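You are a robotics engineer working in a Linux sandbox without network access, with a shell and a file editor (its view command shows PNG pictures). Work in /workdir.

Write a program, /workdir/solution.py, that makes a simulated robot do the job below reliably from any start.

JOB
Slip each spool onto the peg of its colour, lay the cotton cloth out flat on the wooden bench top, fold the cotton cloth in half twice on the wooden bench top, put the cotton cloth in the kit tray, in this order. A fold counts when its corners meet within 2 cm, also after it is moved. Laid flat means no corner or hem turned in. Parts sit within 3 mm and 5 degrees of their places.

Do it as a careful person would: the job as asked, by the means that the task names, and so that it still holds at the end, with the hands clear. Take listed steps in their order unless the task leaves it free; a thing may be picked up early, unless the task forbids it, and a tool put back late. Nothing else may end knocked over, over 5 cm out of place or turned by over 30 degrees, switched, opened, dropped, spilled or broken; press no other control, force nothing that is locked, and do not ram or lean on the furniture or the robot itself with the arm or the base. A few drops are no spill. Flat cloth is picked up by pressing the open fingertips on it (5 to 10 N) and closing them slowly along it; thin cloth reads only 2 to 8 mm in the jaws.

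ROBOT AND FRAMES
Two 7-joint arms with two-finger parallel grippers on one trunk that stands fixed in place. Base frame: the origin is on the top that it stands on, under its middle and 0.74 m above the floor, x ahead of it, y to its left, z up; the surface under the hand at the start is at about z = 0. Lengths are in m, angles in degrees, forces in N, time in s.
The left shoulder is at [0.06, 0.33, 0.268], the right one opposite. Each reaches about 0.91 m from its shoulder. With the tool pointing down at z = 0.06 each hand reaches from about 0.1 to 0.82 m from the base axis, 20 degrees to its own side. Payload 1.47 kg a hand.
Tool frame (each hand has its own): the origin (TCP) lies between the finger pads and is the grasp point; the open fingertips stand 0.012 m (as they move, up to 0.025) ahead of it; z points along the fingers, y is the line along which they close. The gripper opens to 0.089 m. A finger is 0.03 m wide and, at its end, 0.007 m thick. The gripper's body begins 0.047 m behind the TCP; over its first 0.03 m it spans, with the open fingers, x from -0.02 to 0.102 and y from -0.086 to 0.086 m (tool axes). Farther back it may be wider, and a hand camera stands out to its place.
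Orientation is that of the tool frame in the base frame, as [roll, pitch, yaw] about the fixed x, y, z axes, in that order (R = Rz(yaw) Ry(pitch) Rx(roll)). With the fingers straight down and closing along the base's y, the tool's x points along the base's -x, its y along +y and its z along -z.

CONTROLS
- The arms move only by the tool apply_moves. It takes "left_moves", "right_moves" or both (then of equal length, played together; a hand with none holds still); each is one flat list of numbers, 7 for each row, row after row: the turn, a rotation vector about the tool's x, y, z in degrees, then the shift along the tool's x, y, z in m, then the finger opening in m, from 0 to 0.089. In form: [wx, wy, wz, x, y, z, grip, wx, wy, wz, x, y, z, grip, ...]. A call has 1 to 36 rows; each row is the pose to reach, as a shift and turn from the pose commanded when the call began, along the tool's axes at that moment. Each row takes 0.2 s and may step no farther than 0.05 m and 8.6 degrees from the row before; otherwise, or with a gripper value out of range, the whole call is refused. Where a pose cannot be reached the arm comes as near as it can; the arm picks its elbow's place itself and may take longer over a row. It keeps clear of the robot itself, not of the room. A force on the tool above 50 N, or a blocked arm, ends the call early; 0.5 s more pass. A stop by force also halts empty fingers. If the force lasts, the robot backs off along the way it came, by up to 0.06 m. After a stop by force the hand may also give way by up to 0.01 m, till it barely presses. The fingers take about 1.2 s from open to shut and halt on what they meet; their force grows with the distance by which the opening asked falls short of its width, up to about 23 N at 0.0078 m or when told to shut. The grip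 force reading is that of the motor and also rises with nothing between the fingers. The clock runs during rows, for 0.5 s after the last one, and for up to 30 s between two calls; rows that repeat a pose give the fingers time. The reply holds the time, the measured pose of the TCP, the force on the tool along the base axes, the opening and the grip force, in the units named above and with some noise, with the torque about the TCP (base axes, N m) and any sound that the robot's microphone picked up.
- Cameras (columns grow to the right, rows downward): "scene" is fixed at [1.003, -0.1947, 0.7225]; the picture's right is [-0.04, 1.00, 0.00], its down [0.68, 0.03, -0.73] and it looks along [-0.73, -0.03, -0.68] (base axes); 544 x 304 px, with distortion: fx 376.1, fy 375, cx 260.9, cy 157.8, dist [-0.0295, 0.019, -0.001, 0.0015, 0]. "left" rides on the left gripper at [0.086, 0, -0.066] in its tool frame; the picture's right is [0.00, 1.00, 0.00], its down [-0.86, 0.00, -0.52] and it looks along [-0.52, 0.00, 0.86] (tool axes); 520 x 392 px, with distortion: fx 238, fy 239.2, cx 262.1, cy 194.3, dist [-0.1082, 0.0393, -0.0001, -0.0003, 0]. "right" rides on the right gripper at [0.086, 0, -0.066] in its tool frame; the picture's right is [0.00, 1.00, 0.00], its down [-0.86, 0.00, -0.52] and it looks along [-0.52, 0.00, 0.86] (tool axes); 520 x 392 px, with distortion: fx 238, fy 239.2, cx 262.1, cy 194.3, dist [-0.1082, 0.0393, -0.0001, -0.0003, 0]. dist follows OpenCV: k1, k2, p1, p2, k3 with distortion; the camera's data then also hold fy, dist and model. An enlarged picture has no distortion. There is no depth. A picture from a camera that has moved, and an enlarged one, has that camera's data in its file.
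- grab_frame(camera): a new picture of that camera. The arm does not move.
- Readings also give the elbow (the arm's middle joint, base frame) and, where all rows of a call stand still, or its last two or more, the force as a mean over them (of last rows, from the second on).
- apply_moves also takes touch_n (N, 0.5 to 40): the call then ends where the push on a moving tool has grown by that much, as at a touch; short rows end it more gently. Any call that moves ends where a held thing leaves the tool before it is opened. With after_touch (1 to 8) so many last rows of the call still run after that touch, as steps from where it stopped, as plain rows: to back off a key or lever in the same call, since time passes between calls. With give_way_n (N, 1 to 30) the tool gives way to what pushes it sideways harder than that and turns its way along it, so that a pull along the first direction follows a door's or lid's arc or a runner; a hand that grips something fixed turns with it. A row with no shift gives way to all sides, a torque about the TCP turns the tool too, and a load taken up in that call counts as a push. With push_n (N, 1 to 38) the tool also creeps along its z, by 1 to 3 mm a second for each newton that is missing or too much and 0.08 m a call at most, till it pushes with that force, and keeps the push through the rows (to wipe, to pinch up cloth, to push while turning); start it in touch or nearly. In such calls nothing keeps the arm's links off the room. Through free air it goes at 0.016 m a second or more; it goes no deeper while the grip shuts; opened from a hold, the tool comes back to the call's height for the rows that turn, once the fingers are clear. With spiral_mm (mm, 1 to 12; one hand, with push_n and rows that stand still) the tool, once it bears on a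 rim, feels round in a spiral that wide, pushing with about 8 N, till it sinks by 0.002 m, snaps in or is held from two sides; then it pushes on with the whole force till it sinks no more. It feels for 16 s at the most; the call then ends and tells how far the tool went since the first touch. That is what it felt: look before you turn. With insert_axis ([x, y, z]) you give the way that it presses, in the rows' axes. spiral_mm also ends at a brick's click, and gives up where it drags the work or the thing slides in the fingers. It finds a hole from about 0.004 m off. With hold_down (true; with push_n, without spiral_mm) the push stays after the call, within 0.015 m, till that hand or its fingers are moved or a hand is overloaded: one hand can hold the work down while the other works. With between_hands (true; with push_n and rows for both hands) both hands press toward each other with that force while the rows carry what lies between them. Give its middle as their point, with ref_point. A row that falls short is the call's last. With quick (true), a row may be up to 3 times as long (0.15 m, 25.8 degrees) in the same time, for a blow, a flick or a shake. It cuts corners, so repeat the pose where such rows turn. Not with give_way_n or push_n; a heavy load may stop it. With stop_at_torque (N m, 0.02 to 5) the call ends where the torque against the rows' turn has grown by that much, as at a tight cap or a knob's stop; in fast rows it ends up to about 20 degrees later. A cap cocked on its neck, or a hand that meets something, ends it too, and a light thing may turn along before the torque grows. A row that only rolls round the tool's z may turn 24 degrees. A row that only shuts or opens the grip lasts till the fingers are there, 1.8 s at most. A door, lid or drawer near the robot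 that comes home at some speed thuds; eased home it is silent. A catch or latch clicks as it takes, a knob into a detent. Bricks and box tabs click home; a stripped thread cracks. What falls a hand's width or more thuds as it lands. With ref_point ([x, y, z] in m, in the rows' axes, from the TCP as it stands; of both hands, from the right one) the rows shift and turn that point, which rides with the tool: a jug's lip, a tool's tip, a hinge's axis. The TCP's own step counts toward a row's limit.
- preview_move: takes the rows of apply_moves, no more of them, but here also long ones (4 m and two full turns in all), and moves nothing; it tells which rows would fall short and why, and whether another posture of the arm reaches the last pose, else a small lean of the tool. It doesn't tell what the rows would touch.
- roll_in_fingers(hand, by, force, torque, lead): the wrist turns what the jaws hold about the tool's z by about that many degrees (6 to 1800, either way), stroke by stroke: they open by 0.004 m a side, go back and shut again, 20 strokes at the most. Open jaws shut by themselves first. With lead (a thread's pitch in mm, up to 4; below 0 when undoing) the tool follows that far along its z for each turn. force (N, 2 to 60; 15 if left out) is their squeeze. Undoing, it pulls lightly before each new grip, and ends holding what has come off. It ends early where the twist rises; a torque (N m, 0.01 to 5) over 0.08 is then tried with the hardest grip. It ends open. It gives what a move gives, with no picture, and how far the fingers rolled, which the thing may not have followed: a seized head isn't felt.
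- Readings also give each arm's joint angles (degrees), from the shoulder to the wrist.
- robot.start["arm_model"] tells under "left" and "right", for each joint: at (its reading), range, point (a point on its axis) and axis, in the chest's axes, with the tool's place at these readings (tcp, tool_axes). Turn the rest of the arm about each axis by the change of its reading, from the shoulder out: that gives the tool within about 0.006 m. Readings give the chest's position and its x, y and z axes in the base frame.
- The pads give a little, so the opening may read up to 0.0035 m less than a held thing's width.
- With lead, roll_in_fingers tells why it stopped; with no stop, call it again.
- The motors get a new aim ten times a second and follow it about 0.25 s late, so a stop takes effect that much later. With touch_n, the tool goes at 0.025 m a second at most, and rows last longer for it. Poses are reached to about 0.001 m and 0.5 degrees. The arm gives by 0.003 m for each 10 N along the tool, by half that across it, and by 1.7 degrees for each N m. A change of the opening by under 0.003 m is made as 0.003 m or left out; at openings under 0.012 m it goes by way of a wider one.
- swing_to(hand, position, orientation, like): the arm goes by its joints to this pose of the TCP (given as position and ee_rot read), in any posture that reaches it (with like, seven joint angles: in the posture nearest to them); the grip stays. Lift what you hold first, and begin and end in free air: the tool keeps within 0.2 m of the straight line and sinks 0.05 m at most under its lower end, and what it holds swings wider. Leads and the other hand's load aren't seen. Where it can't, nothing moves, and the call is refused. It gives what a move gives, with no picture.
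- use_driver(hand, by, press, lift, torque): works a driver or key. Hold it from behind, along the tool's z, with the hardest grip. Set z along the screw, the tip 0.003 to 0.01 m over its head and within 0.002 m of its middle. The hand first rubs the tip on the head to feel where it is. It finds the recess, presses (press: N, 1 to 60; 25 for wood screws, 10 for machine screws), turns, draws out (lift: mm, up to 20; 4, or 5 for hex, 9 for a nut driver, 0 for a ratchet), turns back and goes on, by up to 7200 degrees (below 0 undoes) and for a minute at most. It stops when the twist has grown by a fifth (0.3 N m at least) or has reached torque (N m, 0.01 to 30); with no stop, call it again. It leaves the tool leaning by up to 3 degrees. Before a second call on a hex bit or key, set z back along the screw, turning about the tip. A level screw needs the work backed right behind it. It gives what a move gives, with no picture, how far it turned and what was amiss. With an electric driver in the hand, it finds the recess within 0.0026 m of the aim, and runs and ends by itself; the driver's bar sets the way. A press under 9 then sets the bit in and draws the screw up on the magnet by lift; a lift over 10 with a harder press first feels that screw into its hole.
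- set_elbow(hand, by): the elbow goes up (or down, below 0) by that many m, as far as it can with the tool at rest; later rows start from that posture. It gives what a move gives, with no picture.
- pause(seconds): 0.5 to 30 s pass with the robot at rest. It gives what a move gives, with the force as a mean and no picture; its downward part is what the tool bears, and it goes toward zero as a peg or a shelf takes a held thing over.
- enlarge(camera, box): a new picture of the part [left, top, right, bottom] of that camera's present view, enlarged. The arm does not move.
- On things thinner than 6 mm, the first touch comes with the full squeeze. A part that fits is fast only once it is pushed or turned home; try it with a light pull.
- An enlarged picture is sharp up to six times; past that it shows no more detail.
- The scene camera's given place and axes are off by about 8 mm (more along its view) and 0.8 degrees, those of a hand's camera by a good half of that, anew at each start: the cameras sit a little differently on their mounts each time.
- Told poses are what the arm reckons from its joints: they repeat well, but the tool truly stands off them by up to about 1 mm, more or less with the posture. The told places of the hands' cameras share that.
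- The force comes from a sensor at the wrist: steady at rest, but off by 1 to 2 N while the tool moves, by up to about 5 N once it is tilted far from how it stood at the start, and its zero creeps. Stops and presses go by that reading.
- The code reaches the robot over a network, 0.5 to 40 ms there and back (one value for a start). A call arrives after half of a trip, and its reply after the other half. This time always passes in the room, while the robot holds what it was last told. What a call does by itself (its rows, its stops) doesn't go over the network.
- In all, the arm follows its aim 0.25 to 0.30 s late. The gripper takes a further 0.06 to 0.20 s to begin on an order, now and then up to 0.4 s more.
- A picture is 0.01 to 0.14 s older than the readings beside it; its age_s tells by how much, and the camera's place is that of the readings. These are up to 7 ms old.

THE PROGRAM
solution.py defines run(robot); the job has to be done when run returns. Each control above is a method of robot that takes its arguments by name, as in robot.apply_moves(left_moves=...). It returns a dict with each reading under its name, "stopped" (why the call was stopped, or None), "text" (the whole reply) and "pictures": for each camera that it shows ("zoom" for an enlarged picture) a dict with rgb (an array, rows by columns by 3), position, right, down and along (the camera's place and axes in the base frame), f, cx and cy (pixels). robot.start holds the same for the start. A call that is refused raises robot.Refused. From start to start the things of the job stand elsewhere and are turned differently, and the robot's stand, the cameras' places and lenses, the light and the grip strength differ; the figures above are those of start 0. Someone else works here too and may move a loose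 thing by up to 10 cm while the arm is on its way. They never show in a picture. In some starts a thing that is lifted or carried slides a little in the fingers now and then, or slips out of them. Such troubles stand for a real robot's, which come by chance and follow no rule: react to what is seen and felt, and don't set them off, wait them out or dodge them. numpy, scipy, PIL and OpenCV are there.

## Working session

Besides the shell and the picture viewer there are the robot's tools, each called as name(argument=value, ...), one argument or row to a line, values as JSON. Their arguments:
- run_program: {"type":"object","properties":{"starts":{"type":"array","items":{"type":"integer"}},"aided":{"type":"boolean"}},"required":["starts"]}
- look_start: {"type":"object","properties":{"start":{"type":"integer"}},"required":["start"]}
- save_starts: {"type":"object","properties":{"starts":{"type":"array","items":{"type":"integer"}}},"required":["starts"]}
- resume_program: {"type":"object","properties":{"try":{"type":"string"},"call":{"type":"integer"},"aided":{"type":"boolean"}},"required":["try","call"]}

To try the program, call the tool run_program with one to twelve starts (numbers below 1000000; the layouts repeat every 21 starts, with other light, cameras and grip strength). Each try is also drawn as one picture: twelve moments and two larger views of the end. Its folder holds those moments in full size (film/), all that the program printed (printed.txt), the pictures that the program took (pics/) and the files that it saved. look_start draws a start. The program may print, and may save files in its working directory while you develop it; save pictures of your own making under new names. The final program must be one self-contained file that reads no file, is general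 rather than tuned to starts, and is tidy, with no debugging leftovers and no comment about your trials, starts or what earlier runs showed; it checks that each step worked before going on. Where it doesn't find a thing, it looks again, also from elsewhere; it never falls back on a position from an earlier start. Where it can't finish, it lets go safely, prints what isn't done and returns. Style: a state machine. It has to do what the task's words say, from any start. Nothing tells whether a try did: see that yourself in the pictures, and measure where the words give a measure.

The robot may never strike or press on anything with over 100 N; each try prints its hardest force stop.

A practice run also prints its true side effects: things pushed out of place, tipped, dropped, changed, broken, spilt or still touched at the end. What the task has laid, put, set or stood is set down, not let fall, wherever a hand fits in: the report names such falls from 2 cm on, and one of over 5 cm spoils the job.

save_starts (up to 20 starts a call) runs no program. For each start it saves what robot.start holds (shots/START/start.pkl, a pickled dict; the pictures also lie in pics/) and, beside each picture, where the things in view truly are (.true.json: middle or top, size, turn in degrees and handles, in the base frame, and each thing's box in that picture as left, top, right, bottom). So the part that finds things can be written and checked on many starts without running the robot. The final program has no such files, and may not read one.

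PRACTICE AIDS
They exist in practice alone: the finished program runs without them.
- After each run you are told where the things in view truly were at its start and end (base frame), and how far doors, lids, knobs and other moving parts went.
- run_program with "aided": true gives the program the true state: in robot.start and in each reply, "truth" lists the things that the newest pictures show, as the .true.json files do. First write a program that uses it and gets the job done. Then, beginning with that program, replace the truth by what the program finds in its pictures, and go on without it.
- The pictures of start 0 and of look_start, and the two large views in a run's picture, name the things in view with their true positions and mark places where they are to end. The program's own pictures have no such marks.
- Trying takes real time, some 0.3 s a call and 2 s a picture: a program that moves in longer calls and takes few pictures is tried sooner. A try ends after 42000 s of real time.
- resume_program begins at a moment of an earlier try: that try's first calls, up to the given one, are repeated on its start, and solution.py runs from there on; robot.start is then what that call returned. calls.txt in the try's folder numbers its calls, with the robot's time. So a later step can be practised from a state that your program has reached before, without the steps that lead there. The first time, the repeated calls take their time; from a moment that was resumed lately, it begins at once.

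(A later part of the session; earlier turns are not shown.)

```bash
cd /workdir && cat src/g_cloth.py
```

```text
# ---------------------------------------------------------------- laying the cloth flat

Grip = collections.namedtuple('Grip', 'cost way state')
Spot = collections.namedtuple('Spot', 'place outward deeper jaws')
Spot.__doc__ = """Where to pinch, the heading from there out over the hem, the shift for a second try, and the opening of the fingers."""


def middle_of(pair):
    return (pair['left'] + pair['right']) / 2


def abreast(middle, heading, span, z, yaws, **more):
    """Waypoints for both hands, `span` apart along `heading` (from right to left); yaws count from that heading."""
    return {h: dict(p=[*(middle + SIDE[h] * towards(heading) * span / 2), z], yaw=heading + yaws[h], **more) for h in HANDS}


def in_turn(*steps):
    return {hand: [step[hand] for step in steps] for hand in steps[0]}


def both(*ways):
    return {hand: list(ways) for hand in HANDS}


class Fingers:
    """Pinching cloth up from the bench, sliding it along under pressed fingertips, and letting go of it."""
    JAWS = 0.05
    ONE_LAYER = 0.0014
    GLIDE = 0.028

    def __init__(self, rig, place):
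        self.rig, self.place = rig, place

    def grips(self, hand, spot, closing, jaws=JAWS, skews=(0,)):
        """The ways to stand the open fingers on this spot, closing along this heading, each with its cost and the arm's state."""
        found, azimuth = [], self.rig.arm[hand].azimuth(spot)
        for side, skew, lean in itertools.product((90, -90), skews, (0, 12, -12, 24, -24)):
            yaw = closing + side + skew
            way = dict(tip=[*(spot + 0.008 * np.sign(lean) * towards(yaw)), 0.008], yaw=yaw, lean=lean * towards(yaw), grip=jaws)
            pose = self.rig.pose_at(hand, way)
            q = self.rig.posture(hand, pose)
            if q is not None:
                found.append(Grip(abs(lean) / 12 + abs(skew) / 12 + abs(wrap(yaw - azimuth - 180)) / 200, way, (pose, q)))
        return found

    def stances(self, grips):
        """The safe ways to use one of these grips for each hand at once, the cheapest for each set of yaws."""
        rig, found = self.rig, set()
        for picks in sorted(itertools.product(*grips.values()), key=lambda picks: sum(grip.cost for grip in picks)):
            ways = {hand: grip.way for hand, grip in zip(grips, picks)}
            yaws = tuple(way['yaw'] for way in ways.values())
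            if yaws not in found and rig.gap_in({hand: grip.state for hand, grip in zip(grips, picks)}) > -0.003:
                state = rig.stance(self.hover(ways))
                if state and rig.can(self.descent(ways), state=state):
                    found.add(yaws)
                    yield ways

    @staticmethod
    def hover(ways):
        return {hand: at_height(way, 0.075, ease=True) for hand, way in ways.items()}

    @staticmethod
    def descent(ways):
        return {hand: [at_height(way, way['tip'][2] + 0.014), way] for hand, way in ways.items()}

    def pinch(self, ways, deeper):
        """From above these waypoints, pinches the cloth up. A hand that stays empty tries again, shifted by `deeper`."""
        rig = self.rig
        for _ in range(3):
            rig.go(self.descent(ways))
            rig.move({h: [dict(rows=5), dict(grip=0.0)] for h in ways}, push_n=7)
            if any(rig.width(h) > 0.018 for h in ways):
                rig.move({h: [dict(rows=2, grip=rig.width(h) * (rig.width(h) > 0.018)), dict(grip=0.0)] for h in ways}, push_n=7)
            rig.move({h: dict(by=[0, 0, 0.014], grip=0.0, rows=2) for h in ways})
            ways = {h: dict(way, tip=np.add(way['tip'], [*deeper[h], 0]), grip=way['grip'] + 0.006)
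                    for h, way in ways.items() if rig.width(h) < self.ONE_LAYER}
            if not ways:
                return
            rig.move({h: [dict(grip=way['grip']), at_height(way, 0.03)] for h, way in ways.items()})
        raise Trouble('the fingers did not get hold of the cloth')

    def carry(self, ways):
        self.rig.go(ways)
        if any(map(self.rig.empty, ways)):
            raise Trouble('the cloth slipped out of the fingers')

    def slide(self, ways, paths, glides=None):
        """Presses the fingertips on the cloth at these waypoints and takes it along the paths. Returns whether they could.

        Glides are made first, just above the cloth.
        """
        rig, hover = self.rig, self.hover(ways)
        descent = {hand: own + (glides[hand] if glides else []) for hand, own in self.descent(ways).items()}
        paths = {hand: [dict(rows=5), *path, dict(rows=2)] for hand, path in paths.items()}
        off = {hand: [dict(by=[0, 0, 0.02]), dict(z=0.11, ease=True)] for hand in ways}
        stages = descent, paths, off
        if not (rig.reach(hover, *stages) if len(ways) == 2 else self.place.alone(*hover.popitem(), *stages)):
            return False
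        rig.go(descent)
        rig.go(paths, push_n=5)
        rig.go(off)
        return True

    def stroke(self, corners, centre, pull=0.0):
        """Strokes a corner for each of these hands outwards, presses it down and pulls it this far. Returns whether they could."""
        out = {h: unit(corner - centre) for h, corner in corners.items()}
        grips = {h: self.grips(h, corners[h] + (pull - 0.01) * out[h], bearing(out[h]) + 90, 0.0) for h in out}
        glides, paths = ({h: [dict(by=[*(length * out[h]), 0], step=step)] for h in out} for length, step in ((self.GLIDE, 0.01), (pull, 0.003)))
        alone = ({h: grip.way} for h in out for grip in sorted(grips[h], key=lambda grip: grip.cost))
        return any(self.slide({h: dict(way, by=[*(-(self.GLIDE + pull) * out[h]), 0]) for h, way in ways.items()}, paths, glides)
                   for ways in (self.stances(grips) if len(out) == 2 else alone))

    def let_go(self, home):
        """Lowers whatever cloth is still held onto the bench, opens the fingers and lifts the hands off."""
        rig = self.rig
        shut = [hand for hand in HANDS if rig.grip[hand] < 0.004]

        def attempt(*choices, **options):
            for ways in choices:
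                with contextlib.suppress(Trouble):
                    return rig.move({hand: ways for hand in shut}, **options)

        if shut:
            middle = np.mean([rig.position(hand) for hand in shut], axis=0)
            if middle[2] > 0.12:
                attempt(*([dict(by=[*(share * (home - middle[:2])), 0], ease=True), dict(z=0.08, ease=True)] for share in (1, 0.5, 0)))
            attempt(dict(z=0.036, step=0.005, ease=True), touch_n=5)
            rig.open(shut, 0.02)
            for hand in shut:
                with contextlib.suppress(Trouble):
                    rig.move({hand: dict(by=-0.04 * rig.axes(hand)[:, 2])})
        rig.rise(HANDS, 0.12)


class Spreading:
    """Hangs the cloth from the corners of a hem and draws it onto the bench till that hem is past the front edge.

    Let go there, the hem falls open by its own weight; then the cloth is slid back onto the bench.
    """
    TAUT = 0.327
    BEYOND = 0.023
    DEPTH = SIZE + 0.014
    THIN = 0.04

    def __init__(self, rig, place, fingers):
        self.rig, self.place, self.fingers = rig, place, fingers
        self.laid = self.drawn = False
        self.area, self.stale = 0.0, 0
        self.dice = np.random.default_rng(0)

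    def lanes(self):
        return self.place.lanes(self.DEPTH, SIZE / 2)

    def home(self):
        return np.array([self.rig.front - self.DEPTH / 2, self.lanes()[0]])

    def expect_layers(self):
        """After a fold that failed, the corners of the outline are several layers thick, so a fresh grip comes first."""
        self.area, self.stale = SIZE ** 2, 4

    @staticmethod
    def spot(corner, first):
        """The spot for the first or the second corner of a hem."""
        bisector, turn = bearing(corner.inward + corner.onward), 45 if first else -45
        inset = 0.014 if corner.clean > 0.4 else 0.022
        return Spot(corner.place + inset * towards(bisector - turn) + (Fingers.JAWS / 2 + 0.005) * towards(bisector + turn),
                    bisector + turn + 180, 0.005 * towards(bisector), Fingers.JAWS)

    def top_layer(self, cloth):
        """Two spots some way apart within the outline, for light pinches that take only what lies on top."""
        inner = cloth.inner(0.022)
        axis = np.linalg.eigh(np.cov(cloth.outline.T))[1][:, 1]
        for turn in (0, 40, -40) if len(inner) else ():
            along, aside = towards(bearing(axis) + turn), self.dice.uniform(-0.06, 0.06)
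            places = [inner[np.linalg.norm(inner - cloth.centre - aside * perp(along) - k * along, axis=1).argmin()] for k in (-0.115, 0.115)]
            yield [Spot(place, bearing(along) - 90, 0.004 * unit(cloth.centre - place), self.THIN) for place in places]

    def choices(self, cloth):
        """Pairs of spots to hang the cloth from, as (worth, first, second), the best first.

        A nearly flat cloth is taken by its worst corners. The longer it has not opened up, the more a fresh grip is worth.
        """
        def sideways(a, b):
            forward, sideward = perp(unit(a.place - b.place))
            return 0.3 * self.laid * (abs(sideward) - max(forward, 0))

        nearly = cloth.area > (0.85 if self.stale else 0.96) * SIZE ** 2
        hems = nearly and cloth.flawed_hems() or cloth.hems()
        pairs = [(worth + sideways(a, b), self.spot(a, True), self.spot(b, False)) for worth, a, b in hems]
        if self.stale and not nearly:
            pairs += [(1 + 0.6 * self.stale, *spots) for spots in self.top_layer(cloth)]
        return sorted((pair for pair in pairs if max(spot.place[0] for spot in pair[1:]) < self.rig.front - 0.005), key=lambda pair: -pair[0])

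    def spread(self, cloth, skip):
        """Lays the cloth by the likeliest pair of spots; if both hands cannot get at it, draws one corner nearer."""
        self.stale = 0 if cloth.area > self.area + 0.01 else self.stale + 1
        self.area = cloth.area
        pairs = self.choices(cloth)
        for worth, a, b in pairs[skip:7]:
            if self.drawn or self.laid or skip or worth > pairs[0][0] - 0.25:
                if dist(a.place, b.place) > 0.15 and any(self.lay_by(*share) for share in self.shares(a, b)):
                    self.stale = -1 if a.jaws == self.THIN else self.stale
                    return
        home, pulls = self.home(), []
        for _, a, b in sorted(cloth.hems(), key=lambda hem: -hem[0])[:1]:
            ends = self.shares(a, b)[0][1]
            for hand in sorted(HANDS, key=lambda h: -self.awkward(h, ends[h].place)):
                pulls.append((ends[hand], ends[hand] is a, home + [-0.02, 0.14 * SIDE[hand]]))
        pulls += [(corner, True, home) for corner in sorted(cloth.corners(), key=lambda corner: -corner.clean)]
        pulls.sort(key=lambda pull: unit(pull[2] - pull[0].place) @ unit(pull[0].place - cloth.centre) < -0.1)
        if not any(self.draw(*pull) for pull in pulls if pull[0].place[0] < self.rig.front):
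            raise Trouble('no corner of the cloth is in reach')

    def awkward(self, hand, place):
        return self.place.strain(hand, place, 0.26, 0.6) + self.place.strain(OTHER[hand], place, 0.28, np.inf)

    @staticmethod
    def shares(a, b):
        """The ways to share out the ends of a hem between the hands, each with the heading that the hem then faces."""
        leftwards = unit(b.place - a.place)[1]
        ways = [(leftwards + 0.35, 0, dict(left=b, right=a)), (-leftwards - 0.35, 180, dict(left=a, right=b))]
        return [way[1:] for way in sorted(ways, key=lambda way: -way[0]) if way[0] > -0.95]

    def hoist(self, ways, middle, span, yaws):
        """From these pinches up into the hang, turning the line between the hands on the way."""
        tips = {h: np.array(ways[h]['tip'][:2]) for h in HANDS}
        heading = 90 + wrap(bearing(tips['left'] - tips['right']) - 90)
        first, last = np.array([*middle_of(tips), heading, dist(*tips.values())]), np.array([*middle, 90, span])
        steps = [{h: dict(z=0.1, grip=0.0, ease=True) for h in HANDS}]
        for share in np.linspace(0, 1, 3 + int(abs(heading - 90) / 40))[1:]:
            x, y, turned, apart = first + share * (last - first)
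            own = {h: yaws[h] - (1 - share) * wrap(yaws[h] + heading - ways[h]['yaw']) for h in HANDS}
            steps.append(abreast(np.array([x, y]), turned, apart, 0.1 + 0.275 * share ** 0.6, own, lean=(0, 0), ease=True))
        return in_turn(*steps)

    def lay_by(self, facing, spots):
        """Lays the cloth by these two spots. Returns whether the hands could get at them.

        Only a cloth that hangs wide and long is let go past the edge: a bunched one could pull itself off the bench.
        """
        rig, fingers = self.rig, self.fingers
        span = np.clip(dist(spots['left'].place, spots['right'].place) - 0.008, 0.155, 0.29)
        grips = {h: fingers.grips(h, spot.place, spot.outward, spot.jaws, (0, 25, -25)) for h, spot in spots.items()}
        stretch = {'left': dict(by=[0, 0.345 - span, 0], ease=True)}
        off = both(dict(grip=0.03, rows=3), dict(by=[0.012, 0, 0.035], step=0.015), dict(z=0.11, ease=True))
        for ways, lane in ((ways, lane) for ways in itertools.islice(fingers.stances(grips), 14) for lane in self.lanes()[:7:3]):
            yaws = {h: ways[h]['yaw'] + facing - spots[h].outward - 90 for h in HANDS}
            hang = self.hoist(ways, [rig.front - 0.27, lane + (span - self.TAUT) / 2], span, yaws)
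            stages = fingers.descent(ways), hang, stretch, self.lay_path(lane, yaws, self.TAUT, self.BEYOND), off
            if rig.reach(fingers.hover(ways), *stages):
                break
        else:
            return False
        fingers.pinch(ways, {h: spot.deeper for h, spot in spots.items()})
        fingers.carry(hang)
        for force in (1.2, 2.5):
            if span < 0.3:
                rig.move({'left': dict(by=[0, 0.345 - span, 0], ease=True)}, touch_n=force)
                span = dist(rig.position('left'), rig.position('right'))
        depth = hanging_depth(self.place.eyes.scene(), *(rig.position(h) + fingertips(rig.pose(h)) for h in HANDS))
        ample = span > 0.26 and depth > 0.25 or span > 0.32 and self.area > 0.55 * SIZE ** 2
        ends = (self.BEYOND, -0.07) if ample else (-0.07, -0.12)
        paths = [self.lay_path(lane, yaws, span - 0.003, beyond, lean) for beyond in ends for lean in (22, 10)]
        fingers.carry(next((path for path in paths if rig.can(path, off)), paths[0]))
        rig.move(off)
        self.place.cloth_at, self.laid, self.drawn = np.array([rig.front - 0.15, lane]), True, False
        return True

    def lay_path(self, lane, yaws, span, beyond, lean=22):
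        """From the hang down onto the bench, till the fingertips are this far beyond its front edge."""
        def at(x, z, lean, **more):
            return abreast(np.array([x, lane]), 90, span, z, yaws, lean=(lean, 0), ease=True, **more)

        end = self.rig.front + beyond - 0.009
        start = max(end - 0.345, 0.285)
        return in_turn(at(start, 0.365, 0, step=0.025), at(start, 0.365, 0, rows=6), at(start + 0.02, 0.335, 0, step=0.02),
                       at(start + 0.07, 0.305, 0, step=0.025), at(end - 0.03, 0.075, lean, step=0.035), at(end, 0.032, lean, step=0.015))

    def draw(self, corner, first, target):
        """Draws a corner towards the target with one hand."""
        rig, fingers = self.rig, self.fingers
        inward = unit(corner.inward + corner.onward)
        spots = [self.spot(corner, first)[:2], self.spot(corner, not first)[:2], (corner.place + 0.03 * inward, bearing(inward) + 90)]
        t = unit(target - corner.place)
        end = corner.place + t * np.clip(0.6 * dist(target, corner.place), 0.1, 0.28)
        turn = np.clip(wrap(bearing(t) - bearing(-inward)), -50, 50)
        options = [(grip.cost + 0.5 * rank, hand, grip.way) for rank, spot in enumerate(spots) for hand in HANDS for grip in fingers.grips(hand, *spot)]
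        for (_, hand, way), share in itertools.product(sorted(options, key=lambda option: option[0]), (1, 0)):
            yaw = way['yaw'] + share * turn
            path = {hand: [dict(z=0.07, grip=0.0, step=0.02, ease=True),
                           dict(p=[*(end - 0.04 * t), 0.07], yaw=yaw, lean=(0, 0), step=0.025, ease=True),
                           dict(p=[*end, 0.031], step=0.02, ease=True)]}
            if self.place.alone(hand, fingers.hover({hand: way})[hand], fingers.descent({hand: way}), path):
                fingers.pinch({hand: way}, {hand: 0.005 * inward})
                rig.go(path)
                rig.move({hand: [dict(grip=0.025, rows=2), dict(z=0.11, ease=True)]})
                self.place.cloth_at, self.laid, self.drawn = (self.place.cloth_at + end) / 2, False, True
                return True
        return False

    def hauls(self, cloth):
        """How far each of the rear corners has to go back for the whole cloth to fit on the bench."""
        ahead = np.array([cloth.outline[np.argmax(cloth.outline @ [-1, SIDE[h]]), 0] for h in HANDS]) - self.rig.front + self.DEPTH
        return dict(zip(HANDS, ahead if np.ptp(ahead) < 0.04 else [ahead.mean()] * 2))

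    def haul(self, cloth):
        """Slides a cloth that hangs over the front edge back onto the bench, by its rear corners."""
        rig, shifts = self.rig, self.hauls(cloth)
        extra = max(0.015 - min(shifts.values()), 0)
        for inset, turn in itertools.product((0.025, 0.045), (0, 60, -60)):
            inner, ways, paths = cloth.inner(inset), {}, {}
            for h in HANDS if len(inner) else ():
                spot, by = inner[np.argmax(inner @ [-1, SIDE[h]])], [-shifts[h] - extra, 0.002 * SIDE[h]]
                yaw = rig.arm[h].azimuth(spot) + 180 + SIDE[h] * turn
                leans = [rig.arm[h].ease(np.array([*place, 0.03, yaw, 0, 0, 0]), 21)[4:6] for place in (spot, spot + by)]
                ways[h] = dict(tip=[*spot, 0.008], yaw=yaw, lean=max(leans, key=np.linalg.norm), grip=0.012)
                paths[h] = [dict(by=[*by, 0], step=0.008)]
            if ways and any(self.fingers.slide({h: ways[h] for h in hands}, {h: paths[h] for h in hands})
                            for hands in [HANDS] + [[h] for h in HANDS] * (inset > 0.03 and turn < 0)):
                self.place.cloth_at = self.place.cloth_at - [sum(shifts.values()) / 4, 0]
                return
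        raise Trouble('the rear of the cloth is out of reach')

    def smooth(self, corners):
        """Strokes the curl out of the corners, two at a time. Those of the shorter diagonal are drawn apart, to square the cloth."""
        long, short = sorted((corners[::2], corners[1::2]), key=lambda ends: -dist(*ends))
        for ends, pull in ((long, 0.0), (short, min((dist(*long) - dist(*short)) / 3, 0.008))):
            ends = sorted(ends, key=lambda corner: -corner[1])
            if not self.fingers.stroke(dict(zip(HANDS, ends)), corners.mean(0), pull):
                for corner in ends:
                    any(self.fingers.stroke({hand: corner}, corners.mean(0)) for hand in HANDS[::-1])
```

```bash
cd /workdir && cat src/d_outline.py src/e_bench.py
```

```text
# ---------------------------------------------------------------- finding the cloth

BLUE = (-0.35, 0.62)
SIZE = 0.355

Corner = collections.namedtuple('Corner', 'place index inward onward clean')
Corner.__doc__ = """A point of the outline, with the directions of the outline before and after it, both leading away from it."""


def fit_line(points):
    """A point and a direction; strays count little."""
    line = cv2.fitLine((points * 1000).astype(np.float32), cv2.DIST_FAIR, 1.0, 0.01, 0.01).ravel().astype(float)
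    return line[2:] / 1000, line[:2] * np.sign(line[:2] @ (points[-1] - points[0]) + 1e-12)


def crossing(first, second):
    (a, u), (b, v) = first, second
    return a + u * ((b - a) @ perp(v)) / (u @ perp(v))


def cloth_mask(chart, view):
    """Where blue cloth and its white stripes are, and where the picture shows nothing of the bench.

    Glaring wood looks white too, so glare counts as cloth only where other cloth lies around it.
    """
    rgb, inside = view.sample(chart.points, 0.003)
    rgb = blur(rgb, 0.6)
    red, blue = np.moveaxis(tint(rgb), -1, 0)
    dyed = cv2.morphologyEx(((blue - red > 0.68) & (red < -0.15) & (blue > 0.35)).astype(np.uint8), cv2.MORPH_OPEN, disc(1))
    black = cv2.morphologyEx(((rgb[..., 2] < 0.45) & (dyed == 0)).astype(np.uint8), cv2.MORPH_OPEN, disc(0.004 / chart.step))
    near = cv2.dilate(dyed, disc(0.014 / chart.step)) > 0
    mask = near & (blue - red > 0.3) & (red < -0.08) & (blue > 0.1) & (black == 0)
    sure = cv2.morphologyEx((mask & (rgb[..., 0] * view.wood[0] < 246)).astype(np.uint8), cv2.MORPH_OPEN, disc(1))
    mask &= cv2.morphologyEx(sure, cv2.MORPH_CLOSE, disc(0.018 / chart.step)) > 0
    return rgb, cv2.morphologyEx(mask.astype(np.uint8), cv2.MORPH_OPEN, disc(1)), ~inside | (black > 0)


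class Cloth:
    """The cloth as seen from above: its outline (anticlockwise, a point each millimetre) and the run of its stripes."""

    def __init__(self, view, centre, half):
        self.view, self.chart = view, Chart(centre, half, max(0.001, half / 350))
        rgb, mask, hidden = cloth_mask(self.chart, view)
        contours = cv2.findContours(mask, cv2.RETR_EXTERNAL, cv2.CHAIN_APPROX_NONE)[0]
        contour = max(contours, key=cv2.contourArea, default=np.zeros((1, 1, 2), np.int32))
        self.area = cv2.contourArea(contour) * self.chart.step ** 2
        if self.area < 0.001:
            raise Trouble('the cloth is not in view')
        self.mask = cv2.drawContours(np.zeros_like(mask), [contour], -1, 1, -1)
        self.centre = self.chart.points[self.mask > 0].mean(0)
        line = ndimage.gaussian_filter1d(self.chart.place(contour[::-1, 0]), 1.2, axis=0, mode='wrap')
        run = np.r_[0, np.cumsum(np.linalg.norm(np.diff(line, axis=0), axis=1))]
        self.outline = np.array([np.interp(np.arange(0, run[-1], 0.001), run, axis) for axis in line.T]).T
        hidden = cv2.dilate(np.pad(hidden[1:-1, 1:-1], 1, constant_values=True).astype(np.uint8), disc(4))
        self.cut = self.chart.read(hidden, self.outline) > 0
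        self.white = blur(np.log(rgb[..., 0] / rgb[..., 2]), 0.8)
        down, right = np.gradient(self.white)
        core = cv2.erode(self.mask, disc(0.0055 / self.chart.step))
        self.flow = np.array([down ** 2 - right ** 2, -2 * down * right, down ** 2 + right ** 2]) * core

    def along(self, first, last):
        return self.outline[np.arange(first, last, np.sign(last - first)) % len(self.outline)]

    def inner(self, inset):
        """The points of the cloth that are this far within its outline."""
        return self.chart.points[cv2.erode(self.mask, disc(inset / self.chart.step)) > 0]

    def stripes(self, centre, radius):
        """The direction of the stripes near this place, and how well they agree on it (0 to 1)."""
        near = cv2.circle(np.zeros_like(self.mask), np.round(self.chart.pixel(centre)).astype(int), int(radius / self.chart.step), 1, -1)
        flow = self.flow[:, near > 0].sum(1)
        return towards(bearing(flow) / 2), np.hypot(*flow[:2]) / (flow[2] + 1e-9)

    def corners(self):
        """The points where the outline turns. A clean one is square, with straight edges and stripes along one of them."""
        before, after = (np.roll(self.outline, k, axis=0) - self.outline for k in (20, -20))
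        angle = np.degrees(np.arctan2(after[:, 0] * before[:, 1] - after[:, 1] * before[:, 0], np.sum(after * before, axis=1))) % 360
        found = []
        for i in np.flatnonzero((angle < 140) & (angle == ndimage.minimum_filter1d(angle, 31, mode='wrap'))):
            if self.cut[np.arange(i - 25, i + 25) % len(self.cut)].any():
                continue
            arms = [self.along(i + 5 * way, i + 42 * way) for way in (-1, 1)]
            lines = [fit_line(arm) for arm in arms]
            (_, inward), (_, onward) = lines
            crooked = max(np.std((arm - point) @ perp(way)) for arm, (point, way) in zip(arms, lines))
            run, even = self.stripes(self.outline[i] + 0.022 * (inward + onward), 0.02)
            askew = min(abs(run @ inward), abs(run @ onward))
            clean = even * np.exp(-(inward @ onward / 0.35) ** 2 - (crooked / 0.002) ** 2 - (askew / 0.35) ** 2)
            place = crossing(*lines) if clean > 0.4 else self.outline[i]
            found.append(Corner(place, i, inward, onward, float(clean)))
        return found

    def hems(self):
        """Pairs of corners that may end one hem, as (worth, first, second). Stripes meet a hem squarely or run along it."""
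        count = len(self.outline)
        tangent = np.roll(self.outline, -5, axis=0) - np.roll(self.outline, 5, axis=0)
        doubled = 2 * np.arctan2(tangent[:, 1], tangent[:, 0])
        flow = [self.chart.read(blur(part, 0.005 / self.chart.step), self.outline) for part in self.flow]
        square = -(flow[0] * np.cos(doubled) + flow[1] * np.sin(doubled)) / (flow[2] + 1e-9)
        found, whole = [], SIZE * 1000
        for a, b in itertools.permutations(self.corners(), 2):
            arc = np.arange(a.index, a.index + (b.index - a.index) % count) % count
            if dist(a.place, b.place) > 0.11:
                across = np.sum(square[arc]) / whole
                length = 0.6 * np.exp(-((len(arc) - whole) / 30) ** 2) - 0.6 * max(len(arc) - 380, 0) / 100
                found.append((a.clean + b.clean + max(1.3 * across, -across) + length, a, b))
        return found

    def frame(self):
        """The four straight edges nearest to the outline: their crossings (anticlockwise), and how far the outline falls short of each."""
        box = cv2.boxPoints(cv2.minAreaRect((self.outline * 1000).astype(np.float32))) / 1000
        nearest = sorted(np.linalg.norm(self.outline - corner, axis=1).argmin() for corner in box)
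        lines = []
        for first, last in zip(nearest, nearest[1:] + [nearest[0] + len(self.outline)]):
            if last - first < 40:
                return None
            lines.append(fit_line(self.along(first + 10, last - 10)))
        if any(abs(lines[k - 1][1] @ lines[k][1]) > 0.5 for k in range(4)):
            return None
        corners = np.array([crossing(lines[k - 1], lines[k]) for k in range(4)])
        return corners, np.array([np.linalg.norm(self.outline - corner, axis=1).min() for corner in corners])

    def flawed_hems(self):
        """The hems of a nearly flat cloth, as (worth, first, second): the more of their corners is missing, the more they are worth."""
        places, gaps = self.frame() or ([], [])
        corners = []
        for k, (place, gap) in enumerate(zip(places, gaps)):
            inward, onward = unit(places[k - 1] - place), unit(places[k - 3] - place)
            corners.append(Corner(place + 0.6 * gap * unit(inward + onward), k, inward, onward, 1.0))
        return [(60 * (gaps[k - 1] + gaps[k]), corners[k - 1], corners[k]) for k in range(len(corners))]

    def rectangle(self, short, long, fault, droop=0.0):
        """The corners (anticlockwise), if the outline keeps within `fault` of a rectangle whose sides lie in these ranges.

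        An end that droops may make the sides look shorter.
        """
        frame = self.frame()
        if frame is None or self.cut.any():
            return None
        corners, gaps = frame
        sides = np.roll(corners, 1, axis=0) - corners
        lengths = np.sort(np.linalg.norm(sides, axis=1))
        fits = short[0] - droop <= lengths[0] and lengths[1] <= short[1] and long[0] - droop <= lengths[2] and lengths[3] <= long[1]
        astray = np.min([np.abs((self.outline - corner) @ perp(unit(side))) for corner, side in zip(corners, sides)], axis=0)
        return corners if fits and max(gaps.max(), astray.max()) <= fault else None


def hanging_depth(view, left, right):
    """How far down the cloth hangs between these two fingertips."""
    places, step = np.linspace(left[:2], right[:2], 100), 0.003
    heights = np.arange(left[2], 0.0, -step)
    rgb = blur(view.sample(np.broadcast_to(places, (len(heights), *places.shape)), heights[:, None])[0], 1)
    red, green, blue = np.moveaxis(rgb * view.wood, -1, 0)
    dyed = (blue > 1.12 * red) & (blue > 1.06 * green) | (blue > 0.95 * red) & (rgb[..., 1] < 0.8)
    return step * np.median(cv2.morphologyEx(dyed.astype(np.uint8), cv2.MORPH_CLOSE, disc(7)).sum(0))


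# ---------------------------------------------------------------- the workplace

class Workplace:
    """The bench, the tray and the cloth as last seen, and the ways to look at them."""
    SURVEY = [(0.45, 0.4, 0.28, -70, 0), (0.45, 0.28, 0.4, 0, 12), (0.48, 0.18, 0.28, 70, 0), (0.5, 0.16, 0.17, 40, 0)]

    def __init__(self, rig):
        self.rig, self.eyes = rig, Eyes(rig)
        self.tray = self.cloth_at = None

    def tour(self, poses, aside=0.0):
        """Pictures from both hands at each of these mirrored poses. Poses that cannot be reached are tried again after the others."""
        seen = {}
        for pose in poses * 2:
            x, y, z, turn, lean = pose
            ways = {h: dict(p=[x + aside, (y + aside) * SIDE[h], z], yaw=180 + turn * SIDE[h], lean=(lean, 0), grip=OPEN, ease=True) for h in HANDS}
            if pose not in seen and self.rig.reach(ways):
                seen[pose] = {hand: self.eyes.wide(hand) for hand in HANDS}
        return {hand: [views[hand] for views in seen.values()] for hand in HANDS}

    def survey(self, aside):
        """Finds the tray, the cloth and the edges of the bench, and how the hand cameras sit on their mounts."""
        views = self.tour(self.SURVEY, aside)
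        self.tray = self._any_tray(views['left'] + views['right'])
        for hand in HANDS:
            chart = Chart([0.42, 0.3 * SIDE[hand]], [0.3, 0.55], 0.002)
            fix = calibrate(views[hand], chart, self.tray.distance(chart.points) > 0.03)
            if fix is None:
                raise Trouble(f'the {hand} camera sees too little bare wood')
            self.eyes.fix[hand] = fix
            views[hand] = [view.refixed(fix) for view in views[hand]]
        self.rig.front, self.rig.right_edge = bench_edges(views['right'], Chart([0.5, -0.5], [0.25, 0.5], 0.002))
        self.cloth_at = self._any_cloth(views['right'] + views['left'])

    def _any_tray(self, views):
        """The tray from these views, or else from a better look at where they show its coloured discs."""
        def better():
            discs = [point for view in views for point, _ in find_discs(view, view.middle(), 0.35)]
            for turn in (0, 35, -35) if discs else ():
                yield self.look(np.median(discs, axis=0), 0.3, turn=turn)

        for view in itertools.chain(sorted(views, key=lambda view: -view.position[2])[:4], better()):
            tray = find_tray(view, view.middle(), 0.35, self.tray)
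            if tray:
                return tray
        raise Trouble('the tray is not in view')

    def _any_cloth(self, views):
        seen = []
        for view in views:
            with contextlib.suppress(Trouble):
                seen.append(Cloth(view, view.middle(), 0.5))
        if not seen:
            raise Trouble('the cloth is not in view')
        return max(seen, key=lambda cloth: cloth.area).centre

    def feel_front(self):
        """Finds the front edge of the bench exactly, by touching it lightly with shut fingers."""
        rig = self.rig
        above = dict(tip=[rig.front + 0.04, -0.3, 0.06], yaw=180, lean=(6, 0), grip=0.0)
        down = {'right': at_height(above, -0.015, step=0.006)}
        if not self.alone('right', above, down):
            raise Trouble('the front edge is out of reach')
        if rig.move(down, touch_n=4):
            rig.front += 0.035
            raise Trouble('the bench reaches further than expected')
        touched = rig.move({'right': dict(by=[-0.05, 0, 0], step=0.004)}, touch_n=3)
        x, _, z = rig.position('right')
        rig.go({'right': [dict(by=[0.02, 0, 0]), dict(z=0.1)]})
        expected, rig.front = rig.front, x - z * np.tan(np.radians(6)) - 0.0185
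        if not touched or abs(rig.front - expected) > 0.012:
            raise Trouble('the front edge is not where it was expected')

    def room(self, points):
        """How far these points are from the tray, the robot's feet and the right edge of the bench."""
        posts = [np.linalg.norm(points - post, axis=-1) - 0.075 for post in [arm.base for arm in self.rig.arm.values()] + [(0, 0)]]
        return np.min([points[..., 1] - self.rig.right_edge, self.tray.distance(points), *posts], axis=0)

    def lanes(self, depth, half, wanted=-0.06):
        """Values of y at which the bench is free for `half` to each side and for `depth` from its front edge, the best first."""
        lane = Chart([self.rig.front - depth / 2, 0], [depth / 2, half], 0.01).points
        rooms = {y: self.room(lane + [0, y]).min() for y in np.arange(-0.6, 0.1, 0.015)}
        free = [y for y, room in rooms.items() if room > 0.004]
        if not free:
            raise Trouble('there is no room for the cloth on the bench')
        return sorted(free, key=lambda y: abs(y - wanted) + 2 * max(0.035 - rooms[y], 0))

    def strain(self, hand, point, near, far):
        """How far this point is outside the ring in which the hand works easily."""
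        radius = dist(point, self.rig.arm[hand].base)
        return max(near - radius, 0) + max(radius - far, 0)

    def parked(self, hand, azimuth=5):
        heading = SIDE[hand] * azimuth
        return dict(p=[*(self.rig.arm[hand].base + 0.42 * towards(heading)), 0.27], yaw=heading + 180, grip=OPEN)

    def alone(self, hand, way, *stages):
        """Takes one hand to this waypoint and parks the other clear of it and of the stages after it. Returns whether it did."""
        return any(self.rig.reach({hand: way, OTHER[hand]: self.parked(OTHER[hand], azimuth)}, *stages) for azimuth in (5, 30, 55))

    def look(self, centre, half, heading=None, turn=0, hand=None, grip=OPEN):
        """A picture from above of what lies within `half` of this place, square to `heading` if that is given."""
        hands = [hand] if hand else HANDS if centre[1] > 0.05 else HANDS[::-1]
        height = np.clip(half / 0.46, 0.25, 0.53)
        for hand, shift in itertools.product(hands, (0, 0.04, -0.04, 0.08, -0.08, 0.12, -0.12, 0.16, -0.16, 0.2, -0.2, 0.25, -0.25)):
            yaw = self.rig.arm[hand].azimuth(centre) + 180 + turn
            if heading is not None:
                yaw += (heading - yaw + 45) % 90 - 45
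            lean = (np.degrees(np.arctan2(shift, height)) - 17) * towards(yaw)
            tcp = [*(centre - shift * towards(yaw)), height] - tool_axes(yaw, *lean) @ self.eyes.mount[hand].position
            if self.alone(hand, dict(p=tcp, yaw=yaw, lean=lean, grip=grip)):
                return self.eyes.close(hand, centre, half)
        raise Trouble('no place to look from')

    def see_tray(self, hand=None, grip=OPEN, wide=False):
        for half, turn in ((0.3 if wide else 0.2, 0), (0.3, 35), (0.3, -35)):
            view = self.look(self.tray.centre, half, turn=turn, hand=hand, grip=grip)
            tray = find_tray(view, self.tray.centre, half + 0.05, self.tray)
            if tray:
                self.tray = tray
                return view
        raise Trouble('the tray is not in view')

    def mind_tray(self):
        """Keeps the hands clear of the tray and its spools, wherever the parked left hand now sees them."""
        view = self.eyes.wide('left')
        self.tray = find_tray(view, self.tray.centre, 0.3, self.tray) or self.tray
        self.rig.things = np.vstack([Rig.POLE, self.tray.rim_balls(), self.tray.spool_balls()])

    def see_cloth(self, half=0.25, heading=None):
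        """The cloth from above; where a part of it is out of sight, from elsewhere too."""
        seen = []
        for turn in (0, 0, 40, -40):
            try:
                seen.append(Cloth(self.look(self.cloth_at, half, heading, turn), self.cloth_at, half + 0.1))
            except Trouble:
                self.cloth_at, heading = self._any_cloth(sum(self.tour(self.SURVEY[:3]).values(), [])), None
                continue
            self.cloth_at, half, heading = seen[-1].centre, min(half + 0.06, 0.3), None
            if not seen[-1].cut.any():
                return seen[-1]
        if not seen:
            raise Trouble('the cloth is not in view')
        return max(seen, key=lambda cloth: cloth.area)
```

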